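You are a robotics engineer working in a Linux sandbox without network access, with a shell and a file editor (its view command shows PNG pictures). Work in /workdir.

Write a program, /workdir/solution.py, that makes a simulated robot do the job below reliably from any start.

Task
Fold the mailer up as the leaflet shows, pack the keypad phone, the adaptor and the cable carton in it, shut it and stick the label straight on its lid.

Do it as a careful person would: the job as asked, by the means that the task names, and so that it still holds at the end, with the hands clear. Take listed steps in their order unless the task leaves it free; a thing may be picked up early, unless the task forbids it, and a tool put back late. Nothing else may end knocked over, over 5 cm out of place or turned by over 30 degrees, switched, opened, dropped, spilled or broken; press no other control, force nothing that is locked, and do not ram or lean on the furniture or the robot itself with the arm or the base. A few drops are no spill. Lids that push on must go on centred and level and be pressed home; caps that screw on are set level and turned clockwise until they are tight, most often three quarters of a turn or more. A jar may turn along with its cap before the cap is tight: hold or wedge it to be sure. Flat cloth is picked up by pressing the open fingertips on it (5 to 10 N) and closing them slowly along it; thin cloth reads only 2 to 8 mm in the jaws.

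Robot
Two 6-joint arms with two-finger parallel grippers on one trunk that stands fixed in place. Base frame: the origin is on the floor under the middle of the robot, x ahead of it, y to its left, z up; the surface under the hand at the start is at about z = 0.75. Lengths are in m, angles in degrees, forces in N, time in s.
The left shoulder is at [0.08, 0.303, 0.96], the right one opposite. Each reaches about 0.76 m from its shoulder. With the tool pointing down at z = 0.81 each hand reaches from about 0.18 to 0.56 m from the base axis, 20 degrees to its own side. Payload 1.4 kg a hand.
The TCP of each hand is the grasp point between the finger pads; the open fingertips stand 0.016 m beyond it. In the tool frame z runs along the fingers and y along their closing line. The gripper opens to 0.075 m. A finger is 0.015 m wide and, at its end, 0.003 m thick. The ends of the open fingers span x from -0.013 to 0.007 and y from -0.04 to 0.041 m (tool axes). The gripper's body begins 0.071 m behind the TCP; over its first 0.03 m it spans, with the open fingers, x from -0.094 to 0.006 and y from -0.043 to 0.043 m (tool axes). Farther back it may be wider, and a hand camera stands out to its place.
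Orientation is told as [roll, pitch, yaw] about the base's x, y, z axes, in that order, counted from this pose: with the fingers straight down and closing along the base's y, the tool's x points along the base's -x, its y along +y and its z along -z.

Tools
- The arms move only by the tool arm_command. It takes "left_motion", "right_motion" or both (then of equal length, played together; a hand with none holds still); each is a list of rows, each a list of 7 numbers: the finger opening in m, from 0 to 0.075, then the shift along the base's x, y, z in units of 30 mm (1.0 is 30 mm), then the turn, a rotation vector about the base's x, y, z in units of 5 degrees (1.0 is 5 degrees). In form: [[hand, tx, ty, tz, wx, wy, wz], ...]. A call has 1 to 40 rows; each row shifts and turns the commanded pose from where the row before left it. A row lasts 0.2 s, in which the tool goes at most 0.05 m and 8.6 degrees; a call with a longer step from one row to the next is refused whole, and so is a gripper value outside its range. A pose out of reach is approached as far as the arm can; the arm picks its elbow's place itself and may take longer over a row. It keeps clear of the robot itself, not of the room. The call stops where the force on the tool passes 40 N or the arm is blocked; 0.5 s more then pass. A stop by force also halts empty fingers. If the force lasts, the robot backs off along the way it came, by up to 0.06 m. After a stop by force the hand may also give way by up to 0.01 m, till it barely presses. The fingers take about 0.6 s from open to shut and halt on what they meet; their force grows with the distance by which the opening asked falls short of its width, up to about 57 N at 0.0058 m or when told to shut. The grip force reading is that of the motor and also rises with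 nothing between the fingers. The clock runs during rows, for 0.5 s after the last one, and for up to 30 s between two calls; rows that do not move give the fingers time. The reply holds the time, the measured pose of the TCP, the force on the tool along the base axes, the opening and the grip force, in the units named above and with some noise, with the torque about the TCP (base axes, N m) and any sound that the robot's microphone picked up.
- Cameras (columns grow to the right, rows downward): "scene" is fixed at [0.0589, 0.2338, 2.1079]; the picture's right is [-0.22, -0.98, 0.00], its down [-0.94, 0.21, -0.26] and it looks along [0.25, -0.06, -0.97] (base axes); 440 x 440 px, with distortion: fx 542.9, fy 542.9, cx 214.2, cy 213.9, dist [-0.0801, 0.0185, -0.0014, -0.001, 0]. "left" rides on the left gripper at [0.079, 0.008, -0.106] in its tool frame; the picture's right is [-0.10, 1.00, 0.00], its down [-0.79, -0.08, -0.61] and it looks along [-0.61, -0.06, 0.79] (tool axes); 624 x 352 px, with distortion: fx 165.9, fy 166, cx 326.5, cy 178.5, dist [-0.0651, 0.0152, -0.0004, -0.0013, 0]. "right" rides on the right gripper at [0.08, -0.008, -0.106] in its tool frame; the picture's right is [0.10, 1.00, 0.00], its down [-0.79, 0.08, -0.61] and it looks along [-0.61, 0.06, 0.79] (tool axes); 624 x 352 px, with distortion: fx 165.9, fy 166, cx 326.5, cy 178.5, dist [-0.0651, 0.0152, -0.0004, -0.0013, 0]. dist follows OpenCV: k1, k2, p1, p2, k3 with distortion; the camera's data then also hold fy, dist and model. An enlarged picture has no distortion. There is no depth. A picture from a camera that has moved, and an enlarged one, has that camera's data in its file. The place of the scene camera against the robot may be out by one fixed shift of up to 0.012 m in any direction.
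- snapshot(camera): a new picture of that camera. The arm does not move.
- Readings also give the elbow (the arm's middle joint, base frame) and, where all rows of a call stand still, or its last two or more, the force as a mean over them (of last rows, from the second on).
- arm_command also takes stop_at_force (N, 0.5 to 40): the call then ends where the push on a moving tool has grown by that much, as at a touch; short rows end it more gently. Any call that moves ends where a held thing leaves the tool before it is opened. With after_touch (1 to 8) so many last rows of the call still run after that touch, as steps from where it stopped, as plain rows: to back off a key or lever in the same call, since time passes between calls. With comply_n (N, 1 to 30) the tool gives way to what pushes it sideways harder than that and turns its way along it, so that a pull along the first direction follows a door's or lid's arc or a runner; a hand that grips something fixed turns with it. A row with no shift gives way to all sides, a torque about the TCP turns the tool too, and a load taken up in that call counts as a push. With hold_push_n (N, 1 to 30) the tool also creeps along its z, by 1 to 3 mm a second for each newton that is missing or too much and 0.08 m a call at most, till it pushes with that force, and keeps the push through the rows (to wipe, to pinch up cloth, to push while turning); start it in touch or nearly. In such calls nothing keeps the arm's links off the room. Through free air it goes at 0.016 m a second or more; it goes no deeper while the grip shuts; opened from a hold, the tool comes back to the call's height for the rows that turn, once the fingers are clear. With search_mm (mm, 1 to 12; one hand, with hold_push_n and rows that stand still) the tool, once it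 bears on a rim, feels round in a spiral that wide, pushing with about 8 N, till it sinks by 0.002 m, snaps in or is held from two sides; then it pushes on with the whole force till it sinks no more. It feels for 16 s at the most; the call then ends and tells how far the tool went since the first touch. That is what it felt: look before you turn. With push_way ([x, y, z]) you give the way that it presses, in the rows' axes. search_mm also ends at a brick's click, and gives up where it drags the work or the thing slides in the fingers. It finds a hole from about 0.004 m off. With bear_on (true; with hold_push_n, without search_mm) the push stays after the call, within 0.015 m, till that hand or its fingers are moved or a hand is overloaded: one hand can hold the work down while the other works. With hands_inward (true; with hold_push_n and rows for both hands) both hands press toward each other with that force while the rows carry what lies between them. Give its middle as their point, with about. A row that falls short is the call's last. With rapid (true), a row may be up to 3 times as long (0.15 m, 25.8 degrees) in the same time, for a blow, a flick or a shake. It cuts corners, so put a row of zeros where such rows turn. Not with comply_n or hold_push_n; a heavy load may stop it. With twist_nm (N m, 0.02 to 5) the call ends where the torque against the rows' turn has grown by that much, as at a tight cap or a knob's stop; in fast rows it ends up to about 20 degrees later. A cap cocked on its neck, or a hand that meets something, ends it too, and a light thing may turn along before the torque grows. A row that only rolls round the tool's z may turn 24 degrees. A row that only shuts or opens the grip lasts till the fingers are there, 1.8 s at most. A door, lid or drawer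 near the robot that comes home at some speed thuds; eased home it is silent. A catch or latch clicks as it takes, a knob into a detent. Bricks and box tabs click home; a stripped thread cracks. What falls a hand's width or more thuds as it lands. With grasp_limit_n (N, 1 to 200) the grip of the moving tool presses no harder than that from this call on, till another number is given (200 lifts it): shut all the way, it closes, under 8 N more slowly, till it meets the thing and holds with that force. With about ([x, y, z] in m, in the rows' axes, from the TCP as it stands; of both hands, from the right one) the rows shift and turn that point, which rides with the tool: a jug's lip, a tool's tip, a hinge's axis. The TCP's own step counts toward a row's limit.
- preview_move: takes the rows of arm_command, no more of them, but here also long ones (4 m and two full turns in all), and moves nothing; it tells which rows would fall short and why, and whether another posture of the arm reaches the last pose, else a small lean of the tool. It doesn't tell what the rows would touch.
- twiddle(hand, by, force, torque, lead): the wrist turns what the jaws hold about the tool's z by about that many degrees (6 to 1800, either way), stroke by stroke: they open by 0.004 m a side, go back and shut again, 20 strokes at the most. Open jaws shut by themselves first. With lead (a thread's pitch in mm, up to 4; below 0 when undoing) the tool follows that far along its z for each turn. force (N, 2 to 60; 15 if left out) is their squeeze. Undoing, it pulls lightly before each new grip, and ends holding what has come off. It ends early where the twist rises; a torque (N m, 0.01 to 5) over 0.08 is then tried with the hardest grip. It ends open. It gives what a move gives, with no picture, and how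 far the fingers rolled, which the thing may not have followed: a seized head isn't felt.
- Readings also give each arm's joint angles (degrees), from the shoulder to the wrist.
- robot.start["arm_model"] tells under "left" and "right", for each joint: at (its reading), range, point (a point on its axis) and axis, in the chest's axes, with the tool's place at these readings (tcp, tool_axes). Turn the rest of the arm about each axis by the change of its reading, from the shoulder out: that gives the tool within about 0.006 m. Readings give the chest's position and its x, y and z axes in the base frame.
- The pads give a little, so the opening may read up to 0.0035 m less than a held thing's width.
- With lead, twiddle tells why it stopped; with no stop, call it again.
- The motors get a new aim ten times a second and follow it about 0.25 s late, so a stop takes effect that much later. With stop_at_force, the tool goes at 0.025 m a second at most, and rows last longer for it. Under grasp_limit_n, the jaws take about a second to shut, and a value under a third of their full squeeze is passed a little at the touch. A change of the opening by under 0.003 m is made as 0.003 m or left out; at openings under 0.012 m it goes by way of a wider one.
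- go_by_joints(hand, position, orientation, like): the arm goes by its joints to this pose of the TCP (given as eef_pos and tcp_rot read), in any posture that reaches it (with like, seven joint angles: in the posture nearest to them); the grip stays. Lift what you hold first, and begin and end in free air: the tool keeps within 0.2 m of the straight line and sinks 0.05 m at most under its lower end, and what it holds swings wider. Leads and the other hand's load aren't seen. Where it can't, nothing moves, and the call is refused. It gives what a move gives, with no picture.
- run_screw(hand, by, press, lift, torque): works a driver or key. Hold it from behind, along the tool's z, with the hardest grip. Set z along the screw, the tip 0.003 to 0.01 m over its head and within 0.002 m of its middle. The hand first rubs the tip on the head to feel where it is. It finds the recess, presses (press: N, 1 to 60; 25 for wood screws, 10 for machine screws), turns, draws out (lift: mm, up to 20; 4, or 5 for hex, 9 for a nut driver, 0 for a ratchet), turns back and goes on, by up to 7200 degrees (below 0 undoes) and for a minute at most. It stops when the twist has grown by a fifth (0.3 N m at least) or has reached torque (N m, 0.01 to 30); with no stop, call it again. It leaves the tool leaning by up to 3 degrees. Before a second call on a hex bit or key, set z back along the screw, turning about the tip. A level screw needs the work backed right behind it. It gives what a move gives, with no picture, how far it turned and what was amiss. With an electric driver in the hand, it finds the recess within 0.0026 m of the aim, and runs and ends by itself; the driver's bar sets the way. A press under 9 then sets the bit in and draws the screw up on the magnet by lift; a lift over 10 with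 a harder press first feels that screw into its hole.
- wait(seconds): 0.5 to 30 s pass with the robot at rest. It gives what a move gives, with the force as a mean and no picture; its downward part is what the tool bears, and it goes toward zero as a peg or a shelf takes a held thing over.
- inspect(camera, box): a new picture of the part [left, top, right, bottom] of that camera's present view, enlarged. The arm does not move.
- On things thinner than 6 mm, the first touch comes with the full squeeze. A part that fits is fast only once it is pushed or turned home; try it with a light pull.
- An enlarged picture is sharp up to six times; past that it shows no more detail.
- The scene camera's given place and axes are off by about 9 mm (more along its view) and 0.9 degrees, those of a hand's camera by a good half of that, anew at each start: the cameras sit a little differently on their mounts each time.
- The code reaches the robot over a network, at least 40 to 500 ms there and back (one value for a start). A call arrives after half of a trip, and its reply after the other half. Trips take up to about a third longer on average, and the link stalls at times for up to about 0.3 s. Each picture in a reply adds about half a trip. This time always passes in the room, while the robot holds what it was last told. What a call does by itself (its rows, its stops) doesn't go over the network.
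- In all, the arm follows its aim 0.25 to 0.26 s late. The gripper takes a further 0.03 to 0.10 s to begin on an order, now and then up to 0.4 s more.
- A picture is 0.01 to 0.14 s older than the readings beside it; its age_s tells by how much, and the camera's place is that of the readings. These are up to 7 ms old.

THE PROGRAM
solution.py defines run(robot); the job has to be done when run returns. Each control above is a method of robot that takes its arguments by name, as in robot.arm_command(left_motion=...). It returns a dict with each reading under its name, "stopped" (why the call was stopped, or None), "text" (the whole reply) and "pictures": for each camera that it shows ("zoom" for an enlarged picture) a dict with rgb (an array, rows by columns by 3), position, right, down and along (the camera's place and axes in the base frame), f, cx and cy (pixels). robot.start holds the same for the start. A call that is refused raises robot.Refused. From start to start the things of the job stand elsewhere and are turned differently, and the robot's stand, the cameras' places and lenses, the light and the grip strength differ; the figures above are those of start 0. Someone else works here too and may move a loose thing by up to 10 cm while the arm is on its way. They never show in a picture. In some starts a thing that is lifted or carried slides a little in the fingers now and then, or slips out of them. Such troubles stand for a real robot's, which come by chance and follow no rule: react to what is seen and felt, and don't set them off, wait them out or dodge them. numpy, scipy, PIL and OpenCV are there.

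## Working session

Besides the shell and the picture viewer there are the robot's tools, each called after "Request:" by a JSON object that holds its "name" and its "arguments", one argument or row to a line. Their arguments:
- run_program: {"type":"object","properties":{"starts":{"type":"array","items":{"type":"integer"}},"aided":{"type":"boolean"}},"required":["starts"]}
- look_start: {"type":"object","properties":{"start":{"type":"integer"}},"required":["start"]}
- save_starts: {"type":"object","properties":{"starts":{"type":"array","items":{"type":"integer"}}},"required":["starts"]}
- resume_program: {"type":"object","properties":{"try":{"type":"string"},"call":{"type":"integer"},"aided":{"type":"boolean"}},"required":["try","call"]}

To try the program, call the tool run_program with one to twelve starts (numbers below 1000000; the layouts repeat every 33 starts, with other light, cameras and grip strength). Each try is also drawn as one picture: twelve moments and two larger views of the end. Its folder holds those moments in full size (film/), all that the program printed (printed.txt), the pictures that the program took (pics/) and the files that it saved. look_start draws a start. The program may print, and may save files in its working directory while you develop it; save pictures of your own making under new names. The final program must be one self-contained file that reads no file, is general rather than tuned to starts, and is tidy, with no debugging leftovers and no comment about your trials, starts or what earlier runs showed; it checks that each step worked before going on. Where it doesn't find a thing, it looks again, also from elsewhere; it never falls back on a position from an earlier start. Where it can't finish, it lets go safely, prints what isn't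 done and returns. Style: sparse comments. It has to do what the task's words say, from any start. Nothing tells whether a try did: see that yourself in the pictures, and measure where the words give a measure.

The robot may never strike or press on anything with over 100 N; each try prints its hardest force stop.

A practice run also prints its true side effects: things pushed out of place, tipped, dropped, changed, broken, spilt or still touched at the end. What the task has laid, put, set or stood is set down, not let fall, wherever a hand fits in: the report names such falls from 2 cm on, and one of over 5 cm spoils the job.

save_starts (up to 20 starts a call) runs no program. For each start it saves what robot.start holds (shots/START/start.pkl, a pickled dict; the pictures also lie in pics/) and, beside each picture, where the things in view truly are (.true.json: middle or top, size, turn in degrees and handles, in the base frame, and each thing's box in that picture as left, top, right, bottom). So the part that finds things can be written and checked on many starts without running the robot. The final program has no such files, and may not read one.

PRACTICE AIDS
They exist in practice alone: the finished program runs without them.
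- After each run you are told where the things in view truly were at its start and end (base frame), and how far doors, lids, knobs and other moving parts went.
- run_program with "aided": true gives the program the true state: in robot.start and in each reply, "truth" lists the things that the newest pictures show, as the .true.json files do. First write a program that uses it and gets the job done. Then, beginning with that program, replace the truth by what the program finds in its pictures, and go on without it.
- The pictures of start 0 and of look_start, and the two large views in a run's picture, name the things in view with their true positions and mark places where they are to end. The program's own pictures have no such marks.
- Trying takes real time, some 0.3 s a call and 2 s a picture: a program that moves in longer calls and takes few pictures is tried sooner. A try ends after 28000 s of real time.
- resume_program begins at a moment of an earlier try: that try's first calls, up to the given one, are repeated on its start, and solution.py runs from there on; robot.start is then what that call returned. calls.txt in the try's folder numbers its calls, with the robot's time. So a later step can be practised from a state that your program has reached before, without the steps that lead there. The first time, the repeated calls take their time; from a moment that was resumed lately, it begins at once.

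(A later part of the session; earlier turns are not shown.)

```bash
cd /workdir && cat src/d_job.py src/e_fold.py
```

```text
PARK = {"left": (0.23, 0.55, 0.98), "right": (0.25, -0.48, 0.98)}


def lean(hand, pitch=0.0, roll=0.0, yaw=0.0, swing=0.0):
    """A tool turned by yaw towards the other hand, its top leant out to its own side and to the robot,
    and the whole then swung round from that side towards the robot."""
    return rz(SIDE[hand] * swing) @ ry(-pitch) @ rx(-SIDE[hand] * roll) @ rz(-SIDE[hand] * yaw)


def parked(hand):
    return Pose(vec(*PARK[hand]), rz(SIDE[hand] * 30) @ DOWN, OPEN)


class Job:
    def __init__(self, robot):
        self.rig = Rig(robot)
        self.arm = self.rig.arm
        self.eyes = Eyes(self.rig)
        self.mailer = Mailer(Frame(0.4, 0, 0))
        self.things = things_to_pack()
        self.label = self.room = self.plan = self.relief = None
        self.ear_shift = dict.fromkeys(HANDS, 0.0)

    @property
    def frame(self):
        return self.mailer.frame

    def pose(self, *arguments, **named):
        return self.mailer.frame.pose(*arguments, **named)

    def park(self, *hands):
        away = {h: parked(h) for h in hands if np.linalg.norm(self.arm[h].aim.p - PARK[h]) > 0.002}
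        for _ in range(4):
            if not away or self.rig.move(0.04, 7.5, **away):
                break
            for hand in away:
                self.rig.nudge(hand, (0.02, 0, 0.05), 0.03)
        else:
            return
        for arm in (self.arm[h] for h in away):
            if np.linalg.norm(arm.lag) > 0.011 and not arm.bias.any():
                arm.rejoin()

    def views(self, regions, hands):
        """Pictures of these round regions of the bench, and then of the bench as these hands see it."""
        for centre, radius in regions:
            yield self.eyes.overview(centre, radius), centre, radius
        for hand, (x, y, yaw) in itertools.product(hands, ((0.36, 0.38, 0), (0.3, 0.3, -35))):
            self.rig.move(0.04, 7.5, **{hand: Pose(vec(x, SIDE[hand] * y, 1.02), rz(SIDE[hand] * yaw) @ DOWN, OPEN)})
            view = self.eyes.look(hand)
            self.park(hand)
            yield view, vec(0.48, SIDE[hand] * 0.25, BENCH), 0.3

    def find_blank(self):
        for view, _, _ in self.views([(vec(x, 0, BENCH), radius) for x, radius in ((0.45, 0.45), (0.5, 0.36), (0.45, 0.55))], HANDS):
            score, mailer = search_blank(view)
            x, _, share = fit_outline(lambda x: ([view], mailer.varied(x)), vec(0.02, 0.02, 0.1), (6, 4, 3))
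            if score > 0.6 and share > 0.3:
                self.mailer = mailer.varied(x)
                return
        raise Trouble("the flat mailer is not to be seen")

    def measure(self, names, span, variants=({},)):
        """The share of the mailer that is seen, and the best fitting variant with its place and these folds measured."""
        view = self.eyes.overview(self.frame.out((0.02, 0, 0.03)), 0.24 + span)
        relief, free = Relief(view, self.room.edge), tuple(dict.fromkeys(("lid" if self.mailer.folds["right outer"] else "back", *names)))
        rough = [guess for folds in variants
                 for guess in relief.guesses(Mailer(self.frame, self.mailer.folds | folds), free if span > 0.1 else names, span)]
        mailer, share = max((relief.match(mailer, free) for mailer in rough), key=lambda found: found[1])
        return share, mailer, relief

    def track(self, *names, variants=({},)):
        """Follows the mailer, looking farther afield if need be; says whether it was seen."""
        found = self.measure(names, 0.03, variants)
        if found[0] < 0.24:
            found = max(found, self.measure(names, 0.12, variants), key=lambda found: found[0])
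        share, mailer, self.relief = found
        if share > 0.15:
            self.mailer = mailer
        return share > 0.15

    def find(self, *names):
        """Follows the mailer with the hands out of the way."""
        self.park(*HANDS)
        if not (self.track(*names) or self.track("back", "lid", *names)):
            raise Trouble("the mailer is not to be seen")

    def see_folds(self, *names):
        """Reads these folds off the last picture of the mailer."""
        for name in names:
            self.mailer.folds[name] = self.relief.fold(self.mailer, name, range(-15, 111, 5), 0.7)

    def see_front(self):
        """Reads off the last picture whether the folded front wall stands, or has sprung back."""
        self.mailer.folds["front"] = self.relief.fold(self.mailer, "front", (49, 86))
        return self.mailer.folds["front"] > 60

    def calibrate(self, frame, places):
        shots, tips = [self.eyes.take("scene", self.eyes.scene_box(self.frame.out((0.07, 0, 0)), 0.29))], []
        for hand in HANDS:
            close = []
            for u, v, z, *turn in places:
                self.rig.move(0.04, 7.5, **{hand: frame.pose((u, SIDE[hand] * v, z), lean(hand, *turn), OPEN)})
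                shots.append(self.eyes.take(hand))
                if turn[0] > 20:
                    close.append(self.eyes.take(hand, (256, 110, 396, 210)))
            px = self.eyes.finger_tips(close) if close else None
            if px is not None:
                tips.append((close[0], px))
            self.rig.nudge(hand, (0, 0, 0.06), 0.04)
            self.park(hand)
        self.mailer, misfit = self.eyes.calibrate(shots, tips, self.mailer)
        return misfit

    def touch(self, p, turn, force=(0, 0, 0)):
        """The pose of the shut fingers whose lowest corner is at the height of p."""
        R = turn @ DOWN
        return self.pose(vec(*p) + (0, 0, 0.0055 * abs(R[2, 0]) + 0.003 * abs(R[2, 1])), turn, 0, push=force)

    def drag_spots(self, hand, frames):
        """The places on the blank that this hand can follow through the frames, each with its track and pose."""
        for spot in DRAG_SPOTS:
            track = np.array([f.out(spot) for f in frames])
            if (SIDE[hand] * track[:, 1]).min() < -0.07 or track[:, 0].min() < max(0.29, self.room.edge + 0.02):
                continue
            for pitch in (5, 16, 27):
                first = self.touch(spot, rz(-self.frame.yaw) @ lean(hand, pitch, 22, 45))
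                poses = [first.shifted(p - track[0]) for p in track]
                if (self.arm[hand].reaches(*(p.shifted(0.03 * first.R[:, 2] + 0.03 * UP) for p in poses))
                        and min(self.room.clearance(hand_cloud(0) @ p.R.T + p.p) for p in poses) > 0.008):
                    yield track, poses, pitch
                    break

    def drag(self, frames):
        """Presses two fingertips, far apart, on the flat blank and slides it through the frames."""
        frames = [self.frame] + frames
        pairs = [(np.linalg.norm(a[0][0] - b[0][0]) - 0.002 * (a[2] + b[2]), a[1], b[1])
                 for a, b in itertools.product(*(list(self.drag_spots(h, frames)) for h in HANDS))
                 if (a[0] - b[0])[:, 1].min() > 0.11]
        if not pairs:
            return False
        ways, move = dict(zip(HANDS, max(pairs, key=lambda pair: pair[0])[1:])), self.rig.move
        move(0.04, 7.5, **{h: way[0].shifted(0.08 * UP) for h, way in ways.items()})
        moved = move(0.012, **{h: [way[0].shifted(0.01 * UP), way[0], way[0].pushing(-6 * UP)] for h, way in ways.items()})
        for k in range(1, len(frames)):
            for _ in range(3):
                light = [h for h in HANDS if moved and self.arm[h].force[2] < 3]
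                for hand in light:
                    ways[hand] = [pose.shifted(-0.003 * UP) for pose in ways[hand]]
                    moved &= self.rig.nudge(hand, -0.003 * UP)
            pulls = {h: 3.2 * (way[k].p - way[k - 1].p) / max(0.004, np.linalg.norm(way[k].p - way[k - 1].p)) for h, way in ways.items()}
            moved = moved and move(0.012, **{h: [pose.pushing(pulls[h] - 6 * UP) for pose in way[k - 1:k + 1]] for h, way in ways.items()})
        for _ in range(2):
            if moved and max(np.linalg.norm(self.arm[h].lag[:2]) for h in HANDS) > 0.004:
                for hand in HANDS:
                    self.arm[hand].lean_in(2, (1, 1, 0))
                moved = move(0.012, **{h: self.arm[h].aim for h in HANDS})
        for hand in HANDS:
            self.rig.relax(hand)
        ends = {h: arm.aim.eased().shifted(-arm.lag * (1, 1, 0)) for h, arm in self.arm.items()}
        move(0.015, **{h: [end.pushing(-6 * UP), end, end.shifted(0.015 * UP)] for h, end in ends.items()})
        move(0.04, **{h: end.shifted(0.1 * UP) for h, end in ends.items()})
        self.park(*HANDS)
        return True


DRAG_SPOTS = [(u, s * v, Mailer.CARD) for u, v in ((0, 0.2), (0, 0.13), (0, 0.06), (-0.085, 0.115), (-0.09, 0.05), (0.085, 0.115),
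                                                   (0.09, 0.04), (0.18, 0.11), (0.17, 0.04), (0.245, 0.04)) for s in (1, -1)]
ROUGH = ((-0.02, 0.06, 0.12, 10, 10, 30), (0.0, 0.12, 0.12, 0, 25, 90))
FINE = ((0.0, 0.22, 0.09, 0, 10, 90), (0.08, 0.15, 0.09, 25, 30, 70), (-0.02, 0.12, 0.09, 0, 40, 90),
        (-0.11, 0.02, 0.07, 5, 10, 80), (-0.04, -0.03, 0.09, 30, 20, 40), (-0.07, 0.15, 0.06, -5, -10, 0),
        (0.0, 0.08, 0.08, 30, 0, -20), (-0.02, 0.02, 0.04, 15, 0, 0))


FRONT_CREASE, BACK_CREASE = vec(-0.054, 0, 0.0015), vec(0.054, 0, 0.0015)


def rolled(side):
    return {f"{side} outer": 90, f"{side} top": 81, f"{side} inner": 99, f"{side} front ear": 90, f"{side} back ear": 90}


class Folder(Job):
    def finger(self, p, turn, w=0.0, side=(1, 0, 0), push=(0, 0, 0)):
        """The pose that puts the end of the pad on that side at p."""
        y = np.sign((turn @ DOWN)[:, 1] @ vec(*side)) * w / 2
        return self.pose(p, turn, w, (0, y, TIP), push)

    def hold(self, hand, u, v, turn, force=20, over=0.07):
        on, arm = self.touch((u, v, Mailer.CARD), turn), self.arm[hand]
        self.rig.move(0.04, 7.5, **{hand: on.shifted(over * UP)})
        self.rig.move(0.015, **{hand: [on.shifted(0.006 * UP), on, on.pushing(-0.6 * force * UP)]})
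        on = on.shifted(-arm.lag * UP)
        return any(self.rig.move(0.015, **{hand: on.pushing(-share * force * UP)}) for share in (1, 0.75, 0.5))

    def let_go(self, hand, way=0.09 * UP):
        free = self.arm[hand].aim.eased()
        self.rig.relax(hand)
        self.rig.move(0.025, **{hand: [free, free.shifted(0.1 * way), free.shifted(way)]})

    def release(self, hand, w=0.026):
        free = self.arm[hand].aim.eased()
        self.rig.move(0.01, **{hand: free})
        self.rig.move(0.01, rest=1, **{hand: free.opened(w)})
        self.let_go(hand, -0.09 * free.R[:, 2] + 0.02 * UP)

    def leave(self, *hands):
        """Takes these hands off the mailer and out of the way."""
        for hand in hands:
            if not self.arm[hand].aim.w and self.arm[hand].aim.p[2] < BENCH + 0.075:
                self.release(hand)
        self.park(*hands)

    def squeeze(self, hand):
        return self.rig.reply[hand + "_grasp_force"]

    def pinches(self, hand):
        return not self.arm[hand].aim.w and 0.001 < self.arm[hand].reading.w < 0.012

    def pry_front(self, u):
        """With one finger on the floor and one at the edge, cracks the front crease; says whether the edge came along."""
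        def span(angle=0, w=OPEN, far=0, near=0, z=0):
            gap = min(OPEN, w + 0.003)
            pose = self.finger((u, 0.06, Mailer.CARD + z), lean("left", 2.5 - angle, 0, 90), gap, push=(far / 8, 0, -far))
            return pose.pushing(-near * UP, (0, -gap / 2, TIP)).opened(w)

        move, held = self.rig.move, False
        move(0.04, 7.5, left=span(z=0.04))
        self.rig.follow("left", [span(z=0.008)], 0.015, 0)
        move(0.004, left=[span(), span(far=2, near=1), span(far=6, near=2), span(far=15, near=4)])
        for w in OPEN - 0.0032 * np.arange(1, 6):
            move(1, rest=1, left=span(0, w, 17, 4))
            if self.squeeze("left") > 10.5:
                break
        for angles in ((8, 16, 22), (28, 34)):
            move(1, 8.4, left=[span(angle, w, 19, -4) for angle in angles])
            if self.squeeze("left") < 1.5:
                break
            held = True
        self.rig.relax("left")
        move(0.01, left=[span(angles[-1], w), span(angles[-1], w, z=0.006), span(25, z=0.02), span(10, z=0.07)])
        return held

    def on_front(self, hand, angle, w=0.0, reach=0.036, floor=0, v=0.055, roll=18):
        """Fingers astride the front wall, which stands at this angle on a floor raised about the back crease.

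        A wide opening is taken up by the far finger, which keeps the hand off the robot's deck.
        """
        flat = self.pose(FRONT_CREASE + (-reach, SIDE[hand] * v, max(0.0, w / 2 - 0.015)), lean(hand, 90, roll, 90), w)
        return self.frame.swung(self.frame.swung(flat, FRONT_CREASE, ry(angle)), BACK_CREASE, ry(floor))

    def under_front(self, u, z):
        return self.finger((u, -0.055, z), lean("right", 34, 18, 90, 8), 0.07, (-1, 0, 0))

    def scoop_front(self):
        """With the back wall held down, slips a finger under the front wall; says whether it could pinch it."""
        move, follow = self.rig.move, self.rig.follow
        move(0.04, 7.5, right=self.under_front(-0.128, 0.05))
        self.hold("left", 0.088, 0.07, lean("left", -3, 42, 90))
        follow("right", [self.under_front(-0.128, 0.012)], most=0)
        z = 0.0065
        for u in (-0.126, -0.116, -0.105):
            move(0.005, right=self.under_front(u, z))
            if self.arm["right"].force[2] > 7:
                z += 0.002
                move(right=self.under_front(u, z))
        follow("right", [self.on_front("right", 48, 0.06, 0.047), self.on_front("right", 54, 0.028)], 0.006, 2)
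        move(0.008, rest=3, right=self.on_front("right", 54))
        self.rig.relax("right")
        if self.pinches("right"):
            self.mailer.folds["front"] = 50
            return True
        self.release("right")
        self.let_go("left")
        return False

    def crack_back(self):
        """Lifts the floor by the front wall to crack the back crease, then folds the front wall up."""
        move = self.rig.move
        self.rig.follow("right", [self.on_front("right", 54 - 0.68 * f, floor=f) for f in (12, 25, 40, 55, 70)], within=0.004)
        self.rig.relax("right")
        move(0.012, right=[self.on_front("right", 54 - 0.68 * f, floor=f) for f in (55, 40, 25)])
        self.let_go("left", vec(0, 0.06, 0.09))
        # drawn back, so that the lid rises clear of whatever its end touches
        drawn = [self.on_front("right", a, floor=f).shifted(-0.014 * self.frame.R[:, 0]) for a, f in ((37, 25), (47, 12))]
        move(0.01, right=drawn + [self.on_front("right", a) for a in (54, 70, 88, 108)])
        move(0.01, right=[self.on_front("right", a) for a in (85, 68, 54)])
        self.mailer.folds["back"] = 23
        self.track("back")

    def on_lid(self, angle, w=0.03, v=0.072, behind=0.0015, reach=0.122):
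        """Fingers astride the left wing, or shut, with the end of the lower one behind the lid."""
        along, back = vec(cos(angle), 0, sin(angle)), vec(sin(angle), 0, -cos(angle))
        roll = np.interp(angle, (25, 50, 100, 150), (60, 72, 72, 45))
        axis = lean("left", 0, roll, 0, np.interp(angle, (40, 80), (10 + 150 * max(0, self.frame.o[1]), 6)))[:, 2]
        y = unit(cross(axis, ry(max(0, angle - 90)) @ along if w else ry(min(0, angle - 75)) @ back))
        turn = np.column_stack([cross(y, axis), y, axis])
        p = BACK_CREASE + (0, v, 0) + reach * along + behind * back
        return self.finger(p, turn, w, back) if w else self.pose(p, turn, 0, (0.006, 0, TIP))

    def tilt_back(self):
        """With the floor held down, folds the back wall up by the lid till it stays at half height."""
        move, follow, pinched = self.rig.move, self.rig.follow, self.pinches("right")
        hold_floor = functools.partial(self.hold, "right", -0.03, -0.06, lean("right", 24, 33, 90), 14, 0.11)
        if not pinched:
            hold_floor()
            self.track("back")
        low = np.clip(self.mailer.folds["back"] - 3, 8, 24)
        behind = min(0.024, 0.122 * sin(low) - 0.007)
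        outside = self.on_lid(low, 0.05, 0.148, min(0.012, behind))
        move(0.04, 7.5, left=outside.shifted(0.07 * UP))
        move(0.012, left=[outside, self.on_lid(low, 0.05, 0.115, behind), self.on_lid(low + 7, 0.045, 0.09, 0.025)])
        if pinched:
            move(0.008, right=[self.on_front("right", 54, 0.03), self.on_front("right", 57, 0.07, 0.045)])
            away = self.on_front("right", 57, 0.07, 0.074)
            move(0.03, right=[away, away.shifted(0.06 * UP)])
            hold_floor()
        move(0.012, left=self.on_lid(32, 0.045, 0.075, 0.015))
        follow("left", [self.on_lid(a, 0.045) for a in (46, 62, 78, 95, 112)], 0.015, within=0.008)
        self.rig.relax("left")
        move(0.02, left=[self.on_lid(a, 0.045) for a in (95, 78, 62, 48)] + [self.on_lid(46, 0.045, 0.15, 0.008)])
        self.let_go("right", 0.11 * UP)
        self.mailer.folds["back"] = 49

    def raise_back(self):
        """With the side held down, folds the back wall far over, so that it springs back to upright."""
        move, follow, start = self.rig.move, self.rig.follow, self.mailer.folds["back"] - 5
        move(0.04, 7.5, left=self.on_lid(start, 0, 0.155, 0.008))
        self.hold("right", -0.015, -0.19, lean("right", 22, 8, 0), 19, 0.11)
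        move(0.015, left=[self.on_lid(start, 0, 0.1, 0.022), self.on_lid(start + 16, 0, 0.072, 0.012)])
        sweep = ((78, 0.072, 0.122, 0), (96, 0.06, 0.122, 0), (114, 0.045, 0.122, 1), (130, 0.03, 0.115, 2), (142, 0.03, 0.098, 4),
                 (150, 0.03, 0.088, 7), (153, 0.03, 0.084, 13))
        follow("left", [self.on_lid(a, 0, v, reach=r).pushing(-f * UP) for a, v, r, f in sweep], 0.015, 4, 0.03)
        self.rig.relax("left")
        u, _, z = self.frame.into(self.arm["left"].aim.point()) - BACK_CREASE
        back = ((148, 0.03, 0.085), (135, 0.04, 0.09), (120, 0.05, 0.1), (100, 0.06, 0.11), (80, 0.07, 0.12))
        move(0.02, left=[self.on_lid(a, 0, v, reach=r) for a, v, r in back if a < max(90, np.degrees(np.arctan2(z, u)) + 5)])
        self.let_go("left", self.frame.R @ vec(0, 0.09, 0.02))
        self.let_go("right", 0.12 * UP)
        self.mailer.folds["back"] = 80

    def grip(self, hand, angle, w=0.0, reach=0.034):
        return self.on_front(hand, angle, w, reach, v=0.04, roll=32)

    def take_front(self, hand):
        """Pinches the front wall, from higher up where the robot's deck is in the way, and stands it up."""
        self.see_front()
        angle, move = self.mailer.folds["front"], self.rig.move
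        edge = FRONT_CREASE + ry(angle) @ (-0.062, 0, 0)
        for steeper in range(0, 21, 5):
            way = [self.frame.swung(self.grip(hand, angle, w, reach), edge, ry(steeper)) for w, reach in ((OPEN, 0.072), (0.06, 0.046))]
            way += [self.grip(hand, angle + steeper + 4, 0.03), self.grip(hand, angle + steeper + 6)]
            if self.arm[hand].reaches(*way):
                break
        if not move(0.04, 7.5, **{hand: way[0].shifted(0.05 * UP)}):
            return
        self.rig.follow(hand, way[:1], 0.02, 0)
        move(0.01, **{hand: way[1:3]})
        move(0.008, rest=3, **{hand: way[3]})
        if self.pinches(hand):
            self.stand_front(hand, 84)

    def stand_front(self, hand, angle, force=12):
        self.rig.move(0.01, **{hand: self.grip(hand, angle).pushing(-force * UP)})
        self.mailer.folds["front"] = angle

    def on_panel(self, name, folds, flat, turn, push=0.0):
        """The shut fingers at a point given on the flat blank, carried along with this panel by these folds."""
        R, t = Mailer(self.frame, self.mailer.folds | folds).placements()[name]
        return self.pose(self.frame.into(R @ vec(*flat) + t), turn, 0).pushing(push * R[:, 2])

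    def fold_ear(self, hand, wall, loose=False):
        name, s = f"{hand} {wall} ear", 1 if wall == "back" else -1

        def at(fold, out=None, behind=0.004, push=0.0):
            out = out or np.interp(fold, (10, 50, 100, 140), (0.041, 0.035, 0.035, 0.04))
            turn = lean(hand, np.interp(fold, (45, 110), (46, 33)), 22, 90) if wall == "back" else lean(hand, 12, 25, -55)
            give = np.interp(fold, (95, 170), (0, 20 * loose))
            return self.on_panel(name, {name: fold, wall: self.mailer.folds[wall] - give}, (s * 0.088, SIDE[hand] * (0.0922 + out), -behind), turn, push)

        first = at(-5, 0.07, 0.018)
        self.rig.move(0.04, 7.5, **{hand: first.shifted(self.frame.R @ vec(-0.02, SIDE[hand] * 0.03, 0.09))})
        self.rig.move(0.015, **{hand: [first, at(-5, 0.043, 0.017)]})
        self.rig.follow(hand, [at(a, push=1.2) for a in (25, 50, 75, 100, 125, 148, 172 if wall == "back" else 166)], most=1.8, within=0.008)
        self.rig.relax(hand)
        self.rig.move(0.015, **{hand: [at(a) for a in (145, 120, 95, 70)] + [at(65, 0.07, 0.01)]})
        self.rig.move(0.04, **{hand: self.arm[hand].aim.shifted(self.frame.R @ vec(-0.01, SIDE[hand] * 0.02, 0.08))})
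        self.mailer.folds[name] = 86

    def stand_back(self):
        move, rest = self.rig.move, self.mailer.folds["back"] - 6
        outside = self.on_lid(rest, 0, 0.16, 0.01)
        move(0.04, 7.5, left=outside.shifted(0.04 * UP))
        move(0.02, left=[outside, self.on_lid(rest, 0, 0.09, 0.02)] + [self.on_lid(a, 0, 0.072) for a in (rest + 12, 85, 96)])
        move(0.02, left=[self.on_lid(78, 0, 0.072, 0.01), self.on_lid(76, 0, 0.165, 0.01)])
        self.mailer.folds["back"] = 82

    def on_side(self, hand, outer, over=0, w=0.0, roll=0, reach=0.04, behind=0.004):
        """The leading fingertip on the inner wall, which is rolled so far over the outer wall."""
        folds = {f"{hand} outer": outer, f"{hand} top": over / 2, f"{hand} inner": over / 2}
        R, t = Mailer(self.frame, folds).placements()[f"{hand} inner"]
        p = self.frame.into(R @ vec(0, SIDE[hand] * (0.1656 + reach), -behind) + t)
        return self.finger(p, lean(hand, 32, roll), w, (0, -SIDE[hand], 0))

    def raise_side(self, hand):
        """Tips the mailer to get under the side, and sweeps it upright; says whether it went up freely."""
        move, holder, s = self.rig.move, OTHER[hand], SIDE[hand]
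        level = self.arm[holder].aim.eased()
        tipped = self.frame.swung(level, (0, -s * 0.11, 0), rx(s * 10))
        outside = self.on_side(hand, 14, roll=45, reach=0.085)
        move(0.04, 7.5, **{hand: outside.shifted(0.07 * UP)})
        move(0.01, **{holder: [level, tipped]})
        move(0.015, **{hand: [outside, self.on_side(hand, 16, roll=48, reach=0.048), self.on_side(hand, 26, roll=55, reach=0.044)]})
        move(0.01, **{holder: [level, level.pushing(-12 * UP)]})
        sweep = [self.on_side(hand, a, roll=r) for a, r in ((42, 55), (58, 50), (74, 40), (90, 25))]
        if self.rig.follow(hand, sweep, within=0.005):
            return True
        self.rig.relax(hand)
        move(0.02, **{hand: [*sweep[1::-1], self.on_side(hand, 30, roll=50, reach=0.09), outside.shifted(0.09 * UP)]})
        return False

    def on_wall(self, hand, w=0.0, z=0.015, v=0.0923, push=(0, 0, 0)):
        return self.pose((0.004, SIDE[hand] * v, z), lean(hand, 32), w, push=vec(*push) * (1, SIDE[hand], 1))

    def roll_side(self, hand):
        """Rolls the inner wall over the ears and pushes its tabs home; says whether it had the side in hand."""
        move = self.rig.move
        path = [self.on_side(hand, 92, a, w, roll) for a, w, roll in
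                ((22, 0, 15), (45, 0.02, 8), (68, 0.048, 4), (90, 0.068, 0), (112, 0.068, 0), (135, 0.064, 0))]
        for _ in range(3):
            self.rig.follow(hand, path, most=8, within=0.005)
            if self.arm[hand].force[2] < 12:
                break
            self.rig.relax(hand)
            path = [pose.shifted(SIDE[hand] * 0.005 * self.frame.R[:, 1]) for pose in path[-4:]]
        move(0.008, **{hand: [self.on_wall(hand, 0.058, 0.03, 0.088, (0, 2, -1)), self.on_wall(hand, 0.056, 0.018, push=(0, 2, -1))]})
        self.rig.relax(hand)
        self.rig.clicks = 0
        for attempt in range(4):
            if attempt:
                move(0.01, rest=1, **{hand: [self.on_wall(hand, z=0.016), self.on_wall(hand, 0.04, 0.018)]})
            move(1, rest=3, **{hand: self.on_wall(hand, z=0.018, push=-3 * UP)})
            if self.arm[hand].reading.w < 0.005:
                return False
            move(1, rest=4, options={"grasp_limit_n": 8}, **{hand: self.on_wall(hand, z=0.018, push=-6 * UP)})
            move(0.005, rest=4, **{hand: self.on_wall(hand, z=0.014, push=-17 * UP)})
            move(0.005, rest=2, options={"grasp_limit_n": 200}, **{hand: self.on_wall(hand, z=0.012, push=-12 * UP)})
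            move(rest=1, **{hand: self.arm[hand].aim})
            if self.rig.clicks:
                break
        else:
            raise Trouble(f"the tabs of the {hand} wall did not click home")
        self.mailer.folds |= rolled(hand)
        return True

    def track_walls(self):
        self.track(*(() if self.mailer.folds["left outer"] else ("back",)))

    def carry(self, hand, frame):
        """Moves the mailer, held by this hand, to another place; says whether it is still in hand."""
        here, old = self.arm[hand].aim.eased(), self.frame
        if not old.near(frame, 0.008, 3):
            there = Pose(frame.out(old.into(here.p)), frame.R @ old.R.T @ here.R, here.w)
            self.rig.move(0.015, **{hand: [here, here.shifted(0.008 * UP), there.shifted(0.008 * UP)]})
            self.rig.follow(hand, [there.shifted(0.006 * UP)], most=1)
            self.rig.relax(hand)
            self.rig.move(0.015, **{hand: [there, there.pushing(-12 * UP)]})
            self.mailer.frame = frame
        self.track_walls()
        return self.pinches(hand) and self.frame.near(frame, 0.025, 8)

    def secure(self, hand, stage, take):
        """Has this hand alone hold the mailer, by that grip, at the place that is planned for this stage."""
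        for _ in range(5):
            if not self.pinches(hand):
                take(hand)
            if self.pinches(hand):
                self.leave(OTHER[hand])
                if self.carry(hand, Frame(*self.plan[stage])):
                    return
            self.leave(hand)
            self.track_walls()
        raise Trouble("the mailer could not be taken in hand")

    def on_ears(self, hand, u=0.0065, z=0.012, w=0.0, push=(0, 0, 0)):
        return self.pose((u + self.ear_shift[hand], SIDE[hand] * 0.0922, z), lean(hand, 32), w, push=push)

    def straddle_ears(self, hand, u, z):
        self.rig.move(0.04, 7.5, **{hand: self.on_ears(hand, -0.02, 0.1, 0.036)})
        self.rig.follow(hand, [self.on_ears(hand, 0.0, 0.072, 0.036)], 0.02, 0)
        self.rig.follow(hand, [self.on_ears(hand, u, z, 0.036)], 0.012, 0, 0.0025)

    def clamp_ears(self, hand):
        """Takes both ears of one side in one light pinch, slides it down till the walls stand, and grips."""
        def slid(mm, push):
            return self.on_ears(hand, 0.012 - 0.001 * mm, 0.022 - 0.0013 * mm, push=push)

        move, slide = self.rig.move, 0.0
        self.straddle_ears(hand, 0.012, 0.022)
        for limit in (6, 7.5, 5):
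            move(1, rest=6, options={"grasp_limit_n": limit}, **{hand: slid(0, (0, 0, 0))})
            if self.squeeze(hand) < 18:
                break
        for _ in range(7):
            seen = self.mailer.folds["back"] = self.measure(("back",), 0.02)[1].folds["back"]
            if seen > 84.6 or slide > 13:
                break
            slide += np.clip(0.6 * (86 - seen), 1, 3.5)
            move(0.0015, **{hand: slid(slide, (-1, 0, -2))})
        for limit in (200, 45, 200):
            move(0.003, rest=3, options={"grasp_limit_n": limit}, **{hand: self.arm[hand].aim})
            if self.squeeze(hand) > 35 and limit == 200:
                break
        move(0.003, **{hand: slid(slide, -min(12, 0.35 * self.squeeze(hand)) * UP)})

    def front_stands(self, hand):
        """Whether the last picture shows the front wall still held up by the ears in this hand."""
        stands = self.see_front()
        if not stands:
            self.ear_shift[hand] = max(-0.005, self.ear_shift[hand] - 0.003)
        return stands

    def walls_stand(self, hand, within):
        if not self.front_stands(hand):
            return False
        if self.mailer.folds["back"] < 80:
            self.ear_shift[hand] = min(0.005, self.ear_shift[hand] + 0.003)
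        return abs(self.mailer.folds["back"] - 86) < within

    def take_ears(self, hand):
        self.straddle_ears(hand, 0.0065, 0.012)
        self.rig.move(0.01, rest=3, **{hand: self.on_ears(hand)})
        self.rig.move(0.01, **{hand: self.on_ears(hand, push=-12 * UP)})
```

```bash
cd /workdir && cat src/f_shut.py src/h_label.py src/z_run.py
```

```text
class Shutter(Folder):
    def hold_front(self, hand):
        def at(z, w):
            return self.on_front(hand, 90, w, z, v=0.045, roll=48)

        self.rig.move(0.04, 7.5, **{hand: at(0.13, 0.026)})
        self.rig.follow(hand, [at(0.076, 0.026)], 0.02, 0)
        self.rig.move(0.012, **{hand: at(0.044, 0.026)})
        self.rig.move(0.012, rest=3, **{hand: at(0.044, 0)})
        self.rig.move(0.012, **{hand: at(0.044, 0).pushing(-17 * UP)})

    def on_tuck(self, fold, twist=0, w=0.022, v=0.068):
        """Fingers astride the tuck from the right; they bear on it when twisted by some 25 degrees."""
        R, t = Mailer(self.frame, self.mailer.folds | {"tuck": fold}).placements()["tuck"]
        p = self.frame.into(R @ vec(0.2565, -v, Mailer.CARD / 2 + twist / 10000) + t)
        return self.pose(p, lean("right", 0, 66, fold - 90 + twist), w, (0, 0, 0.004))

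    def fold_tuck(self):
        move, start = self.rig.move, max(0, self.mailer.folds["tuck"])
        move(0.04, 7.5, right=self.on_tuck(start, 15, 0.05, 0.14).shifted(0.02 * UP))
        self.rig.follow("right", [self.on_tuck(start, 15, 0.05, 0.105)], 0.02, 0)
        move(0.015, right=[self.on_tuck(start, 15, 0.04), self.on_tuck(start, 25)])
        self.rig.follow("right", [self.on_tuck(a, 32) for a in (20, 42, 64, 85, 105, 122) if a > start], most=2, within=0.012)
        self.rig.relax("right")
        move(0.015, right=[self.on_tuck(a, 15) for a in (100, 80)] + [self.on_tuck(64, 0, 0.03)])
        move(0.03, right=self.on_tuck(64, 0, 0.03, 0.15).shifted(0.02 * UP))
        self.mailer.folds["tuck"] = 64

    def on_wing(self, hand, fold, out=0.035, behind=0.004, push=0.0, give=0.0):
        turn = lean(hand, 0, np.interp(fold, (60, 170), (55, 63)), 15, np.interp(fold, (20, 70, 140, 170), (22, 10, 45, 55)))
        pose = self.on_panel(f"{hand} wing", {f"{hand} wing": fold}, (0.168, SIDE[hand] * (0.0845 + out), -behind), turn)
        return pose.shifted(-give * self.frame.R[:, 0]).pushing(self.frame.R @ vec(-cos(fold), -SIDE[hand] * sin(fold), 0) * push)

    def fold_wing(self, hand):
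        move, start = self.rig.move, max(0, self.mailer.folds[f"{hand} wing"] - 15)
        move(0.04, 7.5, **{hand: self.on_wing(hand, start, 0.085, 0.02).shifted(0.03 * UP)})
        move(0.02, **{hand: self.on_wing(hand, start, 0.038, 0.03)})
        sweep = ((15, 3, 0.014), (38, 3, 0.019), (65, 2, 0.015), (95, 1.5, 0.006), (125, 1.5, 0), (152, 1.5, 0), (175, 2, 0), (186, 3, 0))
        self.rig.follow(hand, [self.on_wing(hand, a, push=f, give=g) for a, f, g in sweep if a > start + 10], most=4, within=0.012, gate=0.012)
        self.rig.relax(hand)
        move(0.015, **{hand: [self.on_wing(hand, a) for a in (150, 125, 100, 75)] + [self.on_wing(hand, 70, behind=0.05)]})
        self.mailer.folds[f"{hand} wing"] = 92

    def on_corner(self, slope, tuck, w=0.043, reach=0.037, push=0.0):
        """The front fingertip on the tuck, the other towards the lid, which slopes up so much from its crease."""
        R, t = self.mailer.placements()["back"]
        hinge = self.frame.into(R @ vec(0.117, 0.01, Mailer.CARD / 2) + t)
        down_lid, flap = ry(slope)[:, 0], ry(slope + 180 - tuck)
        p = hinge - 0.1045 * down_lid + flap @ vec(reach, 0, -0.0015)
        return self.finger(p, lean("left", max(12, 55 - slope), 0, 90), w, (-1, 0, 0), push * down_lid)

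    def shut_lid(self):
        """Folds the tuck under and brings the lid down by its corner; says whether nothing got in the way."""
        move, rest = self.rig.move, self.mailer.folds["tuck"]
        slope = 180 - self.mailer.folds["back"] - self.mailer.folds["lid"]
        first = self.on_corner(slope, rest, 0.055)
        move(0.04, 7.5, left=first.shifted(0.045 * UP))
        self.rig.follow("left", [first.shifted(0.008 * UP)], 0.02, 0)
        astride = [self.on_corner(a, b, 0.055, push=f) for a, b, f in ((86, 72, 1), (79, 90, 2), (75, 105, 3)) if a < slope]
        if astride:
            self.rig.follow("left", astride, most=3, within=0.01)
        if self.arm["left"].force[2] > 13:
            self.let_go("left")
            return False
        way = ((68, 104, 3), (57, 112, 3), (46, 116, 3), (36, 116, 2), (27, 116, 2), (20, 114, 2))
        self.rig.follow("left", [self.on_corner(a, b, push=f) for a, b, f in way if a < slope], most=3, within=0.004)
        return True

    def on_top(self, slope, pitch, w, push):
        """The rear fingertip on the lid."""
        R, t = self.mailer.placements()["back"]
        hinge = self.frame.into(R @ vec(0.117, 0.01, Mailer.CARD / 2) + t)
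        p = hinge + ry(slope) @ vec(-0.068, 0, 0.0015)
        return self.finger(p, lean("left", pitch, 0, 90), w, (1, 0, 0), -push * ry(slope)[:, 2])

    def press_lid(self):
        way = ((19, 22, 0.047, 5), (15, 8, 0.056, 5), (8, 2, 0.056, 6), (0, 2, 0.056, 8))
        if self.arm["left"].aim.w == OPEN:
            self.rig.move(0.04, 7.5, left=self.on_top(30, 22, 0.047, 0).shifted(0.04 * UP))
        self.rig.relax("left")
        for pose in way:
            self.rig.move(0.006, left=self.on_top(*pose))
        self.rig.move(0.01, rest=2, left=self.on_top(-1, 2, 0.056, 16))
        self.let_go("left")


LID = 0.0665


class Labeller(Packer):
    def on_label(self, frame, z, w=0.0, back=0.0, left=0.0, tip=0.0, pitch=58):
        """The right fingers on the near right corner of a label that lies at this height."""
        p = (0.014 - LABEL[0] / 2 - back, 0.007 - LABEL[1] / 2 + left, z)
        return frame.pose(p, rx(-tip) @ lean("right", pitch, 38, -90), w)

    def find_label(self):
        for view, centre, radius in self.views([(vec(0.5, -0.27, BENCH), 0.28), (vec(0.5, 0, BENCH), 0.5)], ("right",)):
            score, rough = search_label(view, centre, radius)
            label, _, share = fit_label(view, rough, FEEDER_HEIGHT, vec(0.01, 0.01, 1e-4, 1e-4, 1e-4, 0.1), (8, 4, 3))
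            if score > 0.75 and share > 0.5:
                self.label = label
                return
        raise Trouble("the label is not to be seen")

    def pinch_label(self):
        """Takes the label by its corner, where it stands out from the feeder; gives the height at which it did."""
        move, follow, label = self.rig.move, self.rig.follow, self.label
        move(0.04, 7.5, right=self.on_label(label, FEEDER_HEIGHT + 0.07, 0.03, 0.05, -0.01))
        move(0.02, right=self.on_label(label, FEEDER_HEIGHT + 0.045, 0.03, 0.035, -0.01))
        label, z, share = fit_label(self.eyes.look("right", (236, 60, 436, 220)), label, FEEDER_HEIGHT,
                                    vec(0.015, 0.015, 0.015, 0.03, 0.03, 0.08), (40, 24, 12, 6, 3))
        if share < 0.7:
            return None
        self.label = label
        follow("right", [self.on_label(label, z + 0.008, 0.03, 0.03, -0.01)], 0.02, 0)
        follow("right", [self.on_label(label, z + 0.002, 0.028)], 0.01, 1)
        move(0.005, rest=3, right=self.on_label(label, z + 0.002))
        self.rig.relax("right")
        return z

    def peel_label(self, z):
        way = ((0.01, 0, 0, 0), (0.022, -0.003, 0.003, 5), (0.036, -0.006, 0.008, 10), (0.05, -0.008, 0.014, 14),
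               (0.065, -0.01, 0.02, 14), (0.08, -0.01, 0.026, 10), (0.1, 0, 0.03, 0))
        for up, back, left, tip in way:
            moved = self.rig.move(0.008, right=self.on_label(self.label, z + up, 0, back, left, tip))
            if not moved or np.linalg.norm(self.arm["right"].lag) > 0.025:
                return False
        return True

    def take_label(self):
        for _ in range(5):
            self.find_label()
            z = self.pinch_label()
            if z is not None and self.peel_label(z):
                return
            here = self.arm["right"].actual
            self.rig.move(0.01, rest=1, right=[here.opened(self.arm["right"].aim.w), here.opened(0.03)])
            self.let_go("right", self.label.R @ (-0.06, -0.02, 0.02))
            self.park("right")
        raise Trouble("the label could not be taken off the feeder")

    def see_label(self, near):
        """The label's frame on the lid, if it is seen there."""
        view = self.eyes.overview(near.o + LID * UP, 0.14)
        frame, _, share = fit_label(view, near, LID, vec(0.015, 0.015, 1e-4, 1e-4, 1e-4, 0.15), (24, 14, 8, 4, 3))
        top = Map(view, frame.o, 0.06, 0.002, LID)
        return frame if share > 0.4 and top.mean(top.plain - top.dark, frame, oblong(*LABEL)) > 0.4 else None

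    def lay_label(self, goal):
        """Lays the label on the lid and puts it straight; gives the frames in which it is held and seen."""
        move, held = self.rig.move, turned(goal, -2, -0.007)
        move(0.03, right=[self.on_label(held, 0.16), self.on_label(held, LID + 0.052, 0, -0.008, 0, -8)])
        way = ((0.04, -0.01, -8), (0.03, -0.009, -7), (0.02, -0.005, -4), (0.01, -0.0015, 0))
        move(0.006, right=[self.on_label(held, LID + z, 0, back, 0, tip) for z, back, tip in way])
        for attempt in range(4):
            self.rig.follow("right", [self.on_label(held, LID + 0.004)], 0.006, 0)
            seen = self.see_label(goal)
            if seen is None or seen.near(goal, 0.004, 1.2) or attempt == 3:
                return held, seen
            lifted = self.on_label(held, LID + 0.011)
            held = Frame(*goal.out(seen.into(held.o))[:2], held.yaw + goal.yaw - seen.yaw)
            move(0.006, 3, right=[lifted, self.on_label(held, LID + 0.011)])

    def on_patch(self, place, u, v, over=0.0, force=0.0):
        """The left fingertip on the label."""
        return place.pose((u, v, LID + over), lean("left", 8, 22, 90), 0, (0.006, 0, TIP), -force * UP)

    def dab(self, place, spots):
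        for u, v in spots:
            above, on = self.on_patch(place, u, v, 0.009), self.on_patch(place, u, v, force=5)
            self.rig.move(0.02, left=[above, *(self.on_patch(place, u, v, z) for z in (0.004, 0.001)), on.eased(0.5), on, on, above])
            self.arm["left"].lean_in(1.5, (1, 1, 0))

    def press_label(self, held, place):
        """Tacks the label down with the left hand, takes the right one away, and presses all of it on."""
        move = self.rig.move
        move(0.04, 7.5, left=self.on_patch(place, 0.013, 0.036, 0.08))
        self.rig.follow("left", [self.on_patch(place, 0.013, 0.036, 0.008)], 0.02, 0)
        self.dab(place, [(0.013, 0.036), (0, 0.018), (0.013, 0)])
        for _ in range(3):
            if move(0.004, left=[self.on_patch(place, 0, 0, 0.007), self.on_patch(place, 0, 0, force=8)]):
                break
        move(0.006, rest=1, right=self.on_label(held, LID + 0.014, 0.016, -0.006))
        move(0.006, right=[self.on_label(held, LID + 0.014, 0.016, back, left) for back, left in ((0.004, -0.006), (0.012, -0.014), (0.025, -0.03))])
        move(0.03, right=self.on_label(held, LID + 0.06, 0.016, 0.04, -0.06))
        self.park("right")
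        move(0.01, left=self.on_patch(place, 0, 0, 0.007))
        self.dab(place, [(0.0128 * u * (-1) ** v, 0.018 * v) for v in range(2, -3, -1) for u in range(-2, 3)])
        self.let_go("left")
        self.park("left")


class Worker(Labeller):
    def learn_cameras(self, places, frame=None):
        """Calibrates on the flat blank; again, if the blank was moved meanwhile."""
        errors = [self.arm[h].errors for h in HANDS] + [self.eyes.scene_error]
        for _ in range(3):
            self.calibrate(frame or self.frame, places)
            fitted = self.frame
            self.find_blank()
            if fitted.near(self.frame, 0.006, 2):
                self.mailer.frame = fitted
                return
            self.arm["left"].errors, self.arm["right"].errors, self.eyes.scene_error = errors
            self.find_blank()
        raise Trouble("the cameras could not be calibrated")

    def survey(self):
        self.park(*HANDS)
        self.find_blank()
        self.learn_cameras(ROUGH, Frame(*np.clip(self.frame.out(MIDDLE / 2)[:2], (0.38, -0.04), (0.43, 0.04)), 0))
        self.find_label()
        for thing in self.things:
            self.locate(thing)
        self.room = Room(self.eyes.look("scene"), self.mailer, self.things, self.label)

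    def make_room(self):
        _, self.plan, way, in_way = self.room.plan(self.frame, self.things)
        self.arrange(way, in_way)

    def slide_blank(self):
        goal = self.plan["flat"]
        for attempt in range(14):
            self.find_blank()
            if (abs(wrap(self.frame.place - goal)) < vec(0.007, 0.012, 3) * (1 + attempt / 8)).all():
                return
            way = self.room.way(self.frame, goal, self.things)
            turns = abs(wrap(way[:, 2] - self.frame.yaw))
            for most in (58, 42, 27, 12):
                part = way[:max(2, np.argmax(turns > most))] if turns.max() > most else way
                if self.drag([Frame(*f) for f in part[:1:-3][::-1]] or [Frame(*part[-1])]):
                    break
        raise Trouble("the blank could not be slid into place")

    def place_blank(self):
        self.slide_blank()
        self.arrange([])
        self.learn_cameras(FINE)

    def lift_front(self):
        for attempt in range(8):
            lifted = self.mailer.folds["front"] > 30
            if not lifted:
                if self.mailer.folds["back"] < 10 and not self.frame.near(Frame(*self.plan["flat"]), 0.03, 9):
                    self.park(*HANDS)
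                    self.slide_blank()
                lifted = self.pry_front((-0.047, -0.05, -0.044, -0.052)[attempt % 4])
                self.track()
            if lifted or attempt % 2:
                if self.scoop_front():
                    return
                self.find("front")
        raise Trouble("the front wall could not be lifted")

    def fold_ends(self):
        for _ in range(5):
            if self.mailer.folds["back"] < 14:
                self.lift_front()
                self.crack_back()
            if 14 <= self.mailer.folds["back"] < 38:
                self.tilt_back()
                self.track("back")
            if self.mailer.folds["back"] >= 38:
                if not self.frame.near(Frame(*self.plan["flat"]), 0.035, 11):
                    self.park(*HANDS)
                    self.secure("right", "flat", self.take_front)
                    self.leave("right")
                    self.find("back")
                self.raise_back()
            self.leave(*HANDS)
            self.find("back")
            if self.mailer.folds["back"] > 65:
                return
        raise Trouble("the back wall could not be folded up")

    def fold_ears(self, hand):
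        """Folds the two ears of one side in; says whether the front wall stayed up meanwhile."""
        ears = {wall: f"{hand} {wall} ear" for wall in ("back", "front")}
        for _ in range(2):
            self.see_folds(*(name for name in ears.values() if self.mailer.folds[name]))
            limp = [wall for wall, name in ears.items() if self.mailer.folds[name] < 72]
            for wall in limp:
                self.fold_ear(hand, wall, loose=hand == "left")
            if limp:
                self.park(hand)
                self.track("back")
                if not (self.pinches("right") or self.front_stands("left")):
                    return False
        self.mailer.folds |= dict.fromkeys(ears.values(), 88)
        return True

    def set_walls(self):
        """Stands both end walls just short of upright, and leaves the left hand holding them so."""
        for attempt in range(8):
            if not self.pinches("right"):
                self.leave(*HANDS)
                self.find("back")
                self.secure("right", "ears", self.take_front)
            if self.mailer.folds["back"] < 72 - 2 * attempt:
                self.stand_back()
            else:
                self.stand_front("right", 87)
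                self.clamp_ears("left")
                if self.pinches("left") and abs(self.mailer.folds["back"] - 86) < 2.5 + attempt / 3:
                    self.leave("right")
                    self.track("back")
                    if self.walls_stand("left", 3.2 + attempt / 3):
                        return
                self.leave("left")
            if self.pinches("right"):
                self.track("back")
        raise Trouble("the end walls do not stand")

    def fold_left_ears(self):
        self.secure("right", "ears", self.take_front)
        self.fold_ears("left")

    def fold_right_ears(self):
        for _ in range(4):
            self.set_walls()
            if self.fold_ears("right"):
                return
        raise Trouble("the front wall does not stay up")

    def fold_left_side(self):
        for attempt in range(5):
            if attempt:
                self.leave(*HANDS)
                self.fold_right_ears()
            self.secure("right", "left", self.take_ears)
            if self.walls_stand("right", 3.5 + attempt / 2) and self.raise_side("left") and self.roll_side("left"):
                return
        raise Trouble("the left side could not be rolled in")

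    def fold_right_side(self):
        for _ in range(3):
            self.secure("left", "right", self.take_ears)
            if self.raise_side("right") and self.roll_side("right"):
                self.mailer.folds |= {"front": 89, "back": 89}
                return
            self.leave("right")
        raise Trouble("the right side could not be rolled in")

    def pack_all(self):
        self.secure("left", "pack", self.take_ears)
        self.leave("left")
        for thing in list(self.things):
            self.pack(thing)
        self.find()

    def fold_flaps(self):
        least = {"tuck": 45, "right wing": 82, "left wing": 82}
        for _ in range(3):
            limp = [name for name in least if self.mailer.folds[name] < least[name]]
            if not limp:
                return
            for name in limp:
                hand = "left" if name == "left wing" else "right"
                if not self.pinches(OTHER[hand]):
                    self.leave(hand)
                self.secure(OTHER[hand], "shut", self.hold_front)
                self.fold_tuck() if name == "tuck" else self.fold_wing(hand)
                self.park(hand)
            self.leave(*HANDS)
            self.find()
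            self.see_folds(*least)
        if min(self.mailer.folds[name] - least[name] for name in least) < -10:
            raise Trouble("the flaps of the lid do not stay folded")

    def shut(self):
        for _ in range(4):
            if self.mailer.folds["lid"] < 20:
                self.fold_flaps()
            if self.mailer.folds["lid"] >= 62 or self.shut_lid():
                self.press_lid()
            self.park("left")
            self.mailer.folds["back"] = 91
            if not self.track(variants=[{"lid": a, "tuck": 90 if a > 60 else 66} for a in range(90, -1, -18)]):
                break
            if self.mailer.folds["lid"] > 84:
                return
            self.see_folds("tuck", "left wing", "right wing")
        raise Trouble("the lid could not be shut")

    def stick_label(self):
        for _ in range(3):
            self.take_label()
            goal = Frame(*self.frame.out((0.001, -0.001, 0))[:2], self.frame.yaw - 1)
            held, seen = self.lay_label(goal)
            if seen:
                break
            self.rig.nudge("right", (-0.02, -0.05, 0.08), 0.03)
            self.park("right")
        else:
            raise Trouble("the label did not get to the lid")
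        self.press_label(held, seen)
        self.track()
        seen = self.see_label(seen)
        if not seen or not seen.near(self.frame, 0.02, 6):
            raise Trouble("the label is not straight on the lid")

    def stand_clear(self):
        """Lets go of whatever the hands hold, without dropping it, and takes them away."""
        for hand, arm in self.arm.items():
            self.rig.relax(hand)
            if arm.actual.p[2] < BENCH + 0.2:
                arm.aim = arm.actual.opened(arm.aim.w)
                self.release(hand, min(OPEN, arm.reading.w + 0.025))
            self.park(hand)

    def steps(self):
        return (self.survey, self.make_room, self.place_blank, self.fold_ends, self.fold_left_ears, self.fold_right_ears,
                self.fold_left_side, self.fold_right_side, self.pack_all, self.fold_flaps, self.shut, self.stick_label)


def run(robot):
    job = Worker(robot)
    steps = job.steps()
    for k, step in enumerate(steps):
        try:
            step()
        except (Trouble, robot.Refused) as trouble:
            job.stand_clear()
            print(f"Stopped: {trouble}. Not done:", ", ".join(s.__name__.replace("_", " ") for s in steps[k:]))
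            return
    print("The mailer is folded, packed, shut and labelled.")
```

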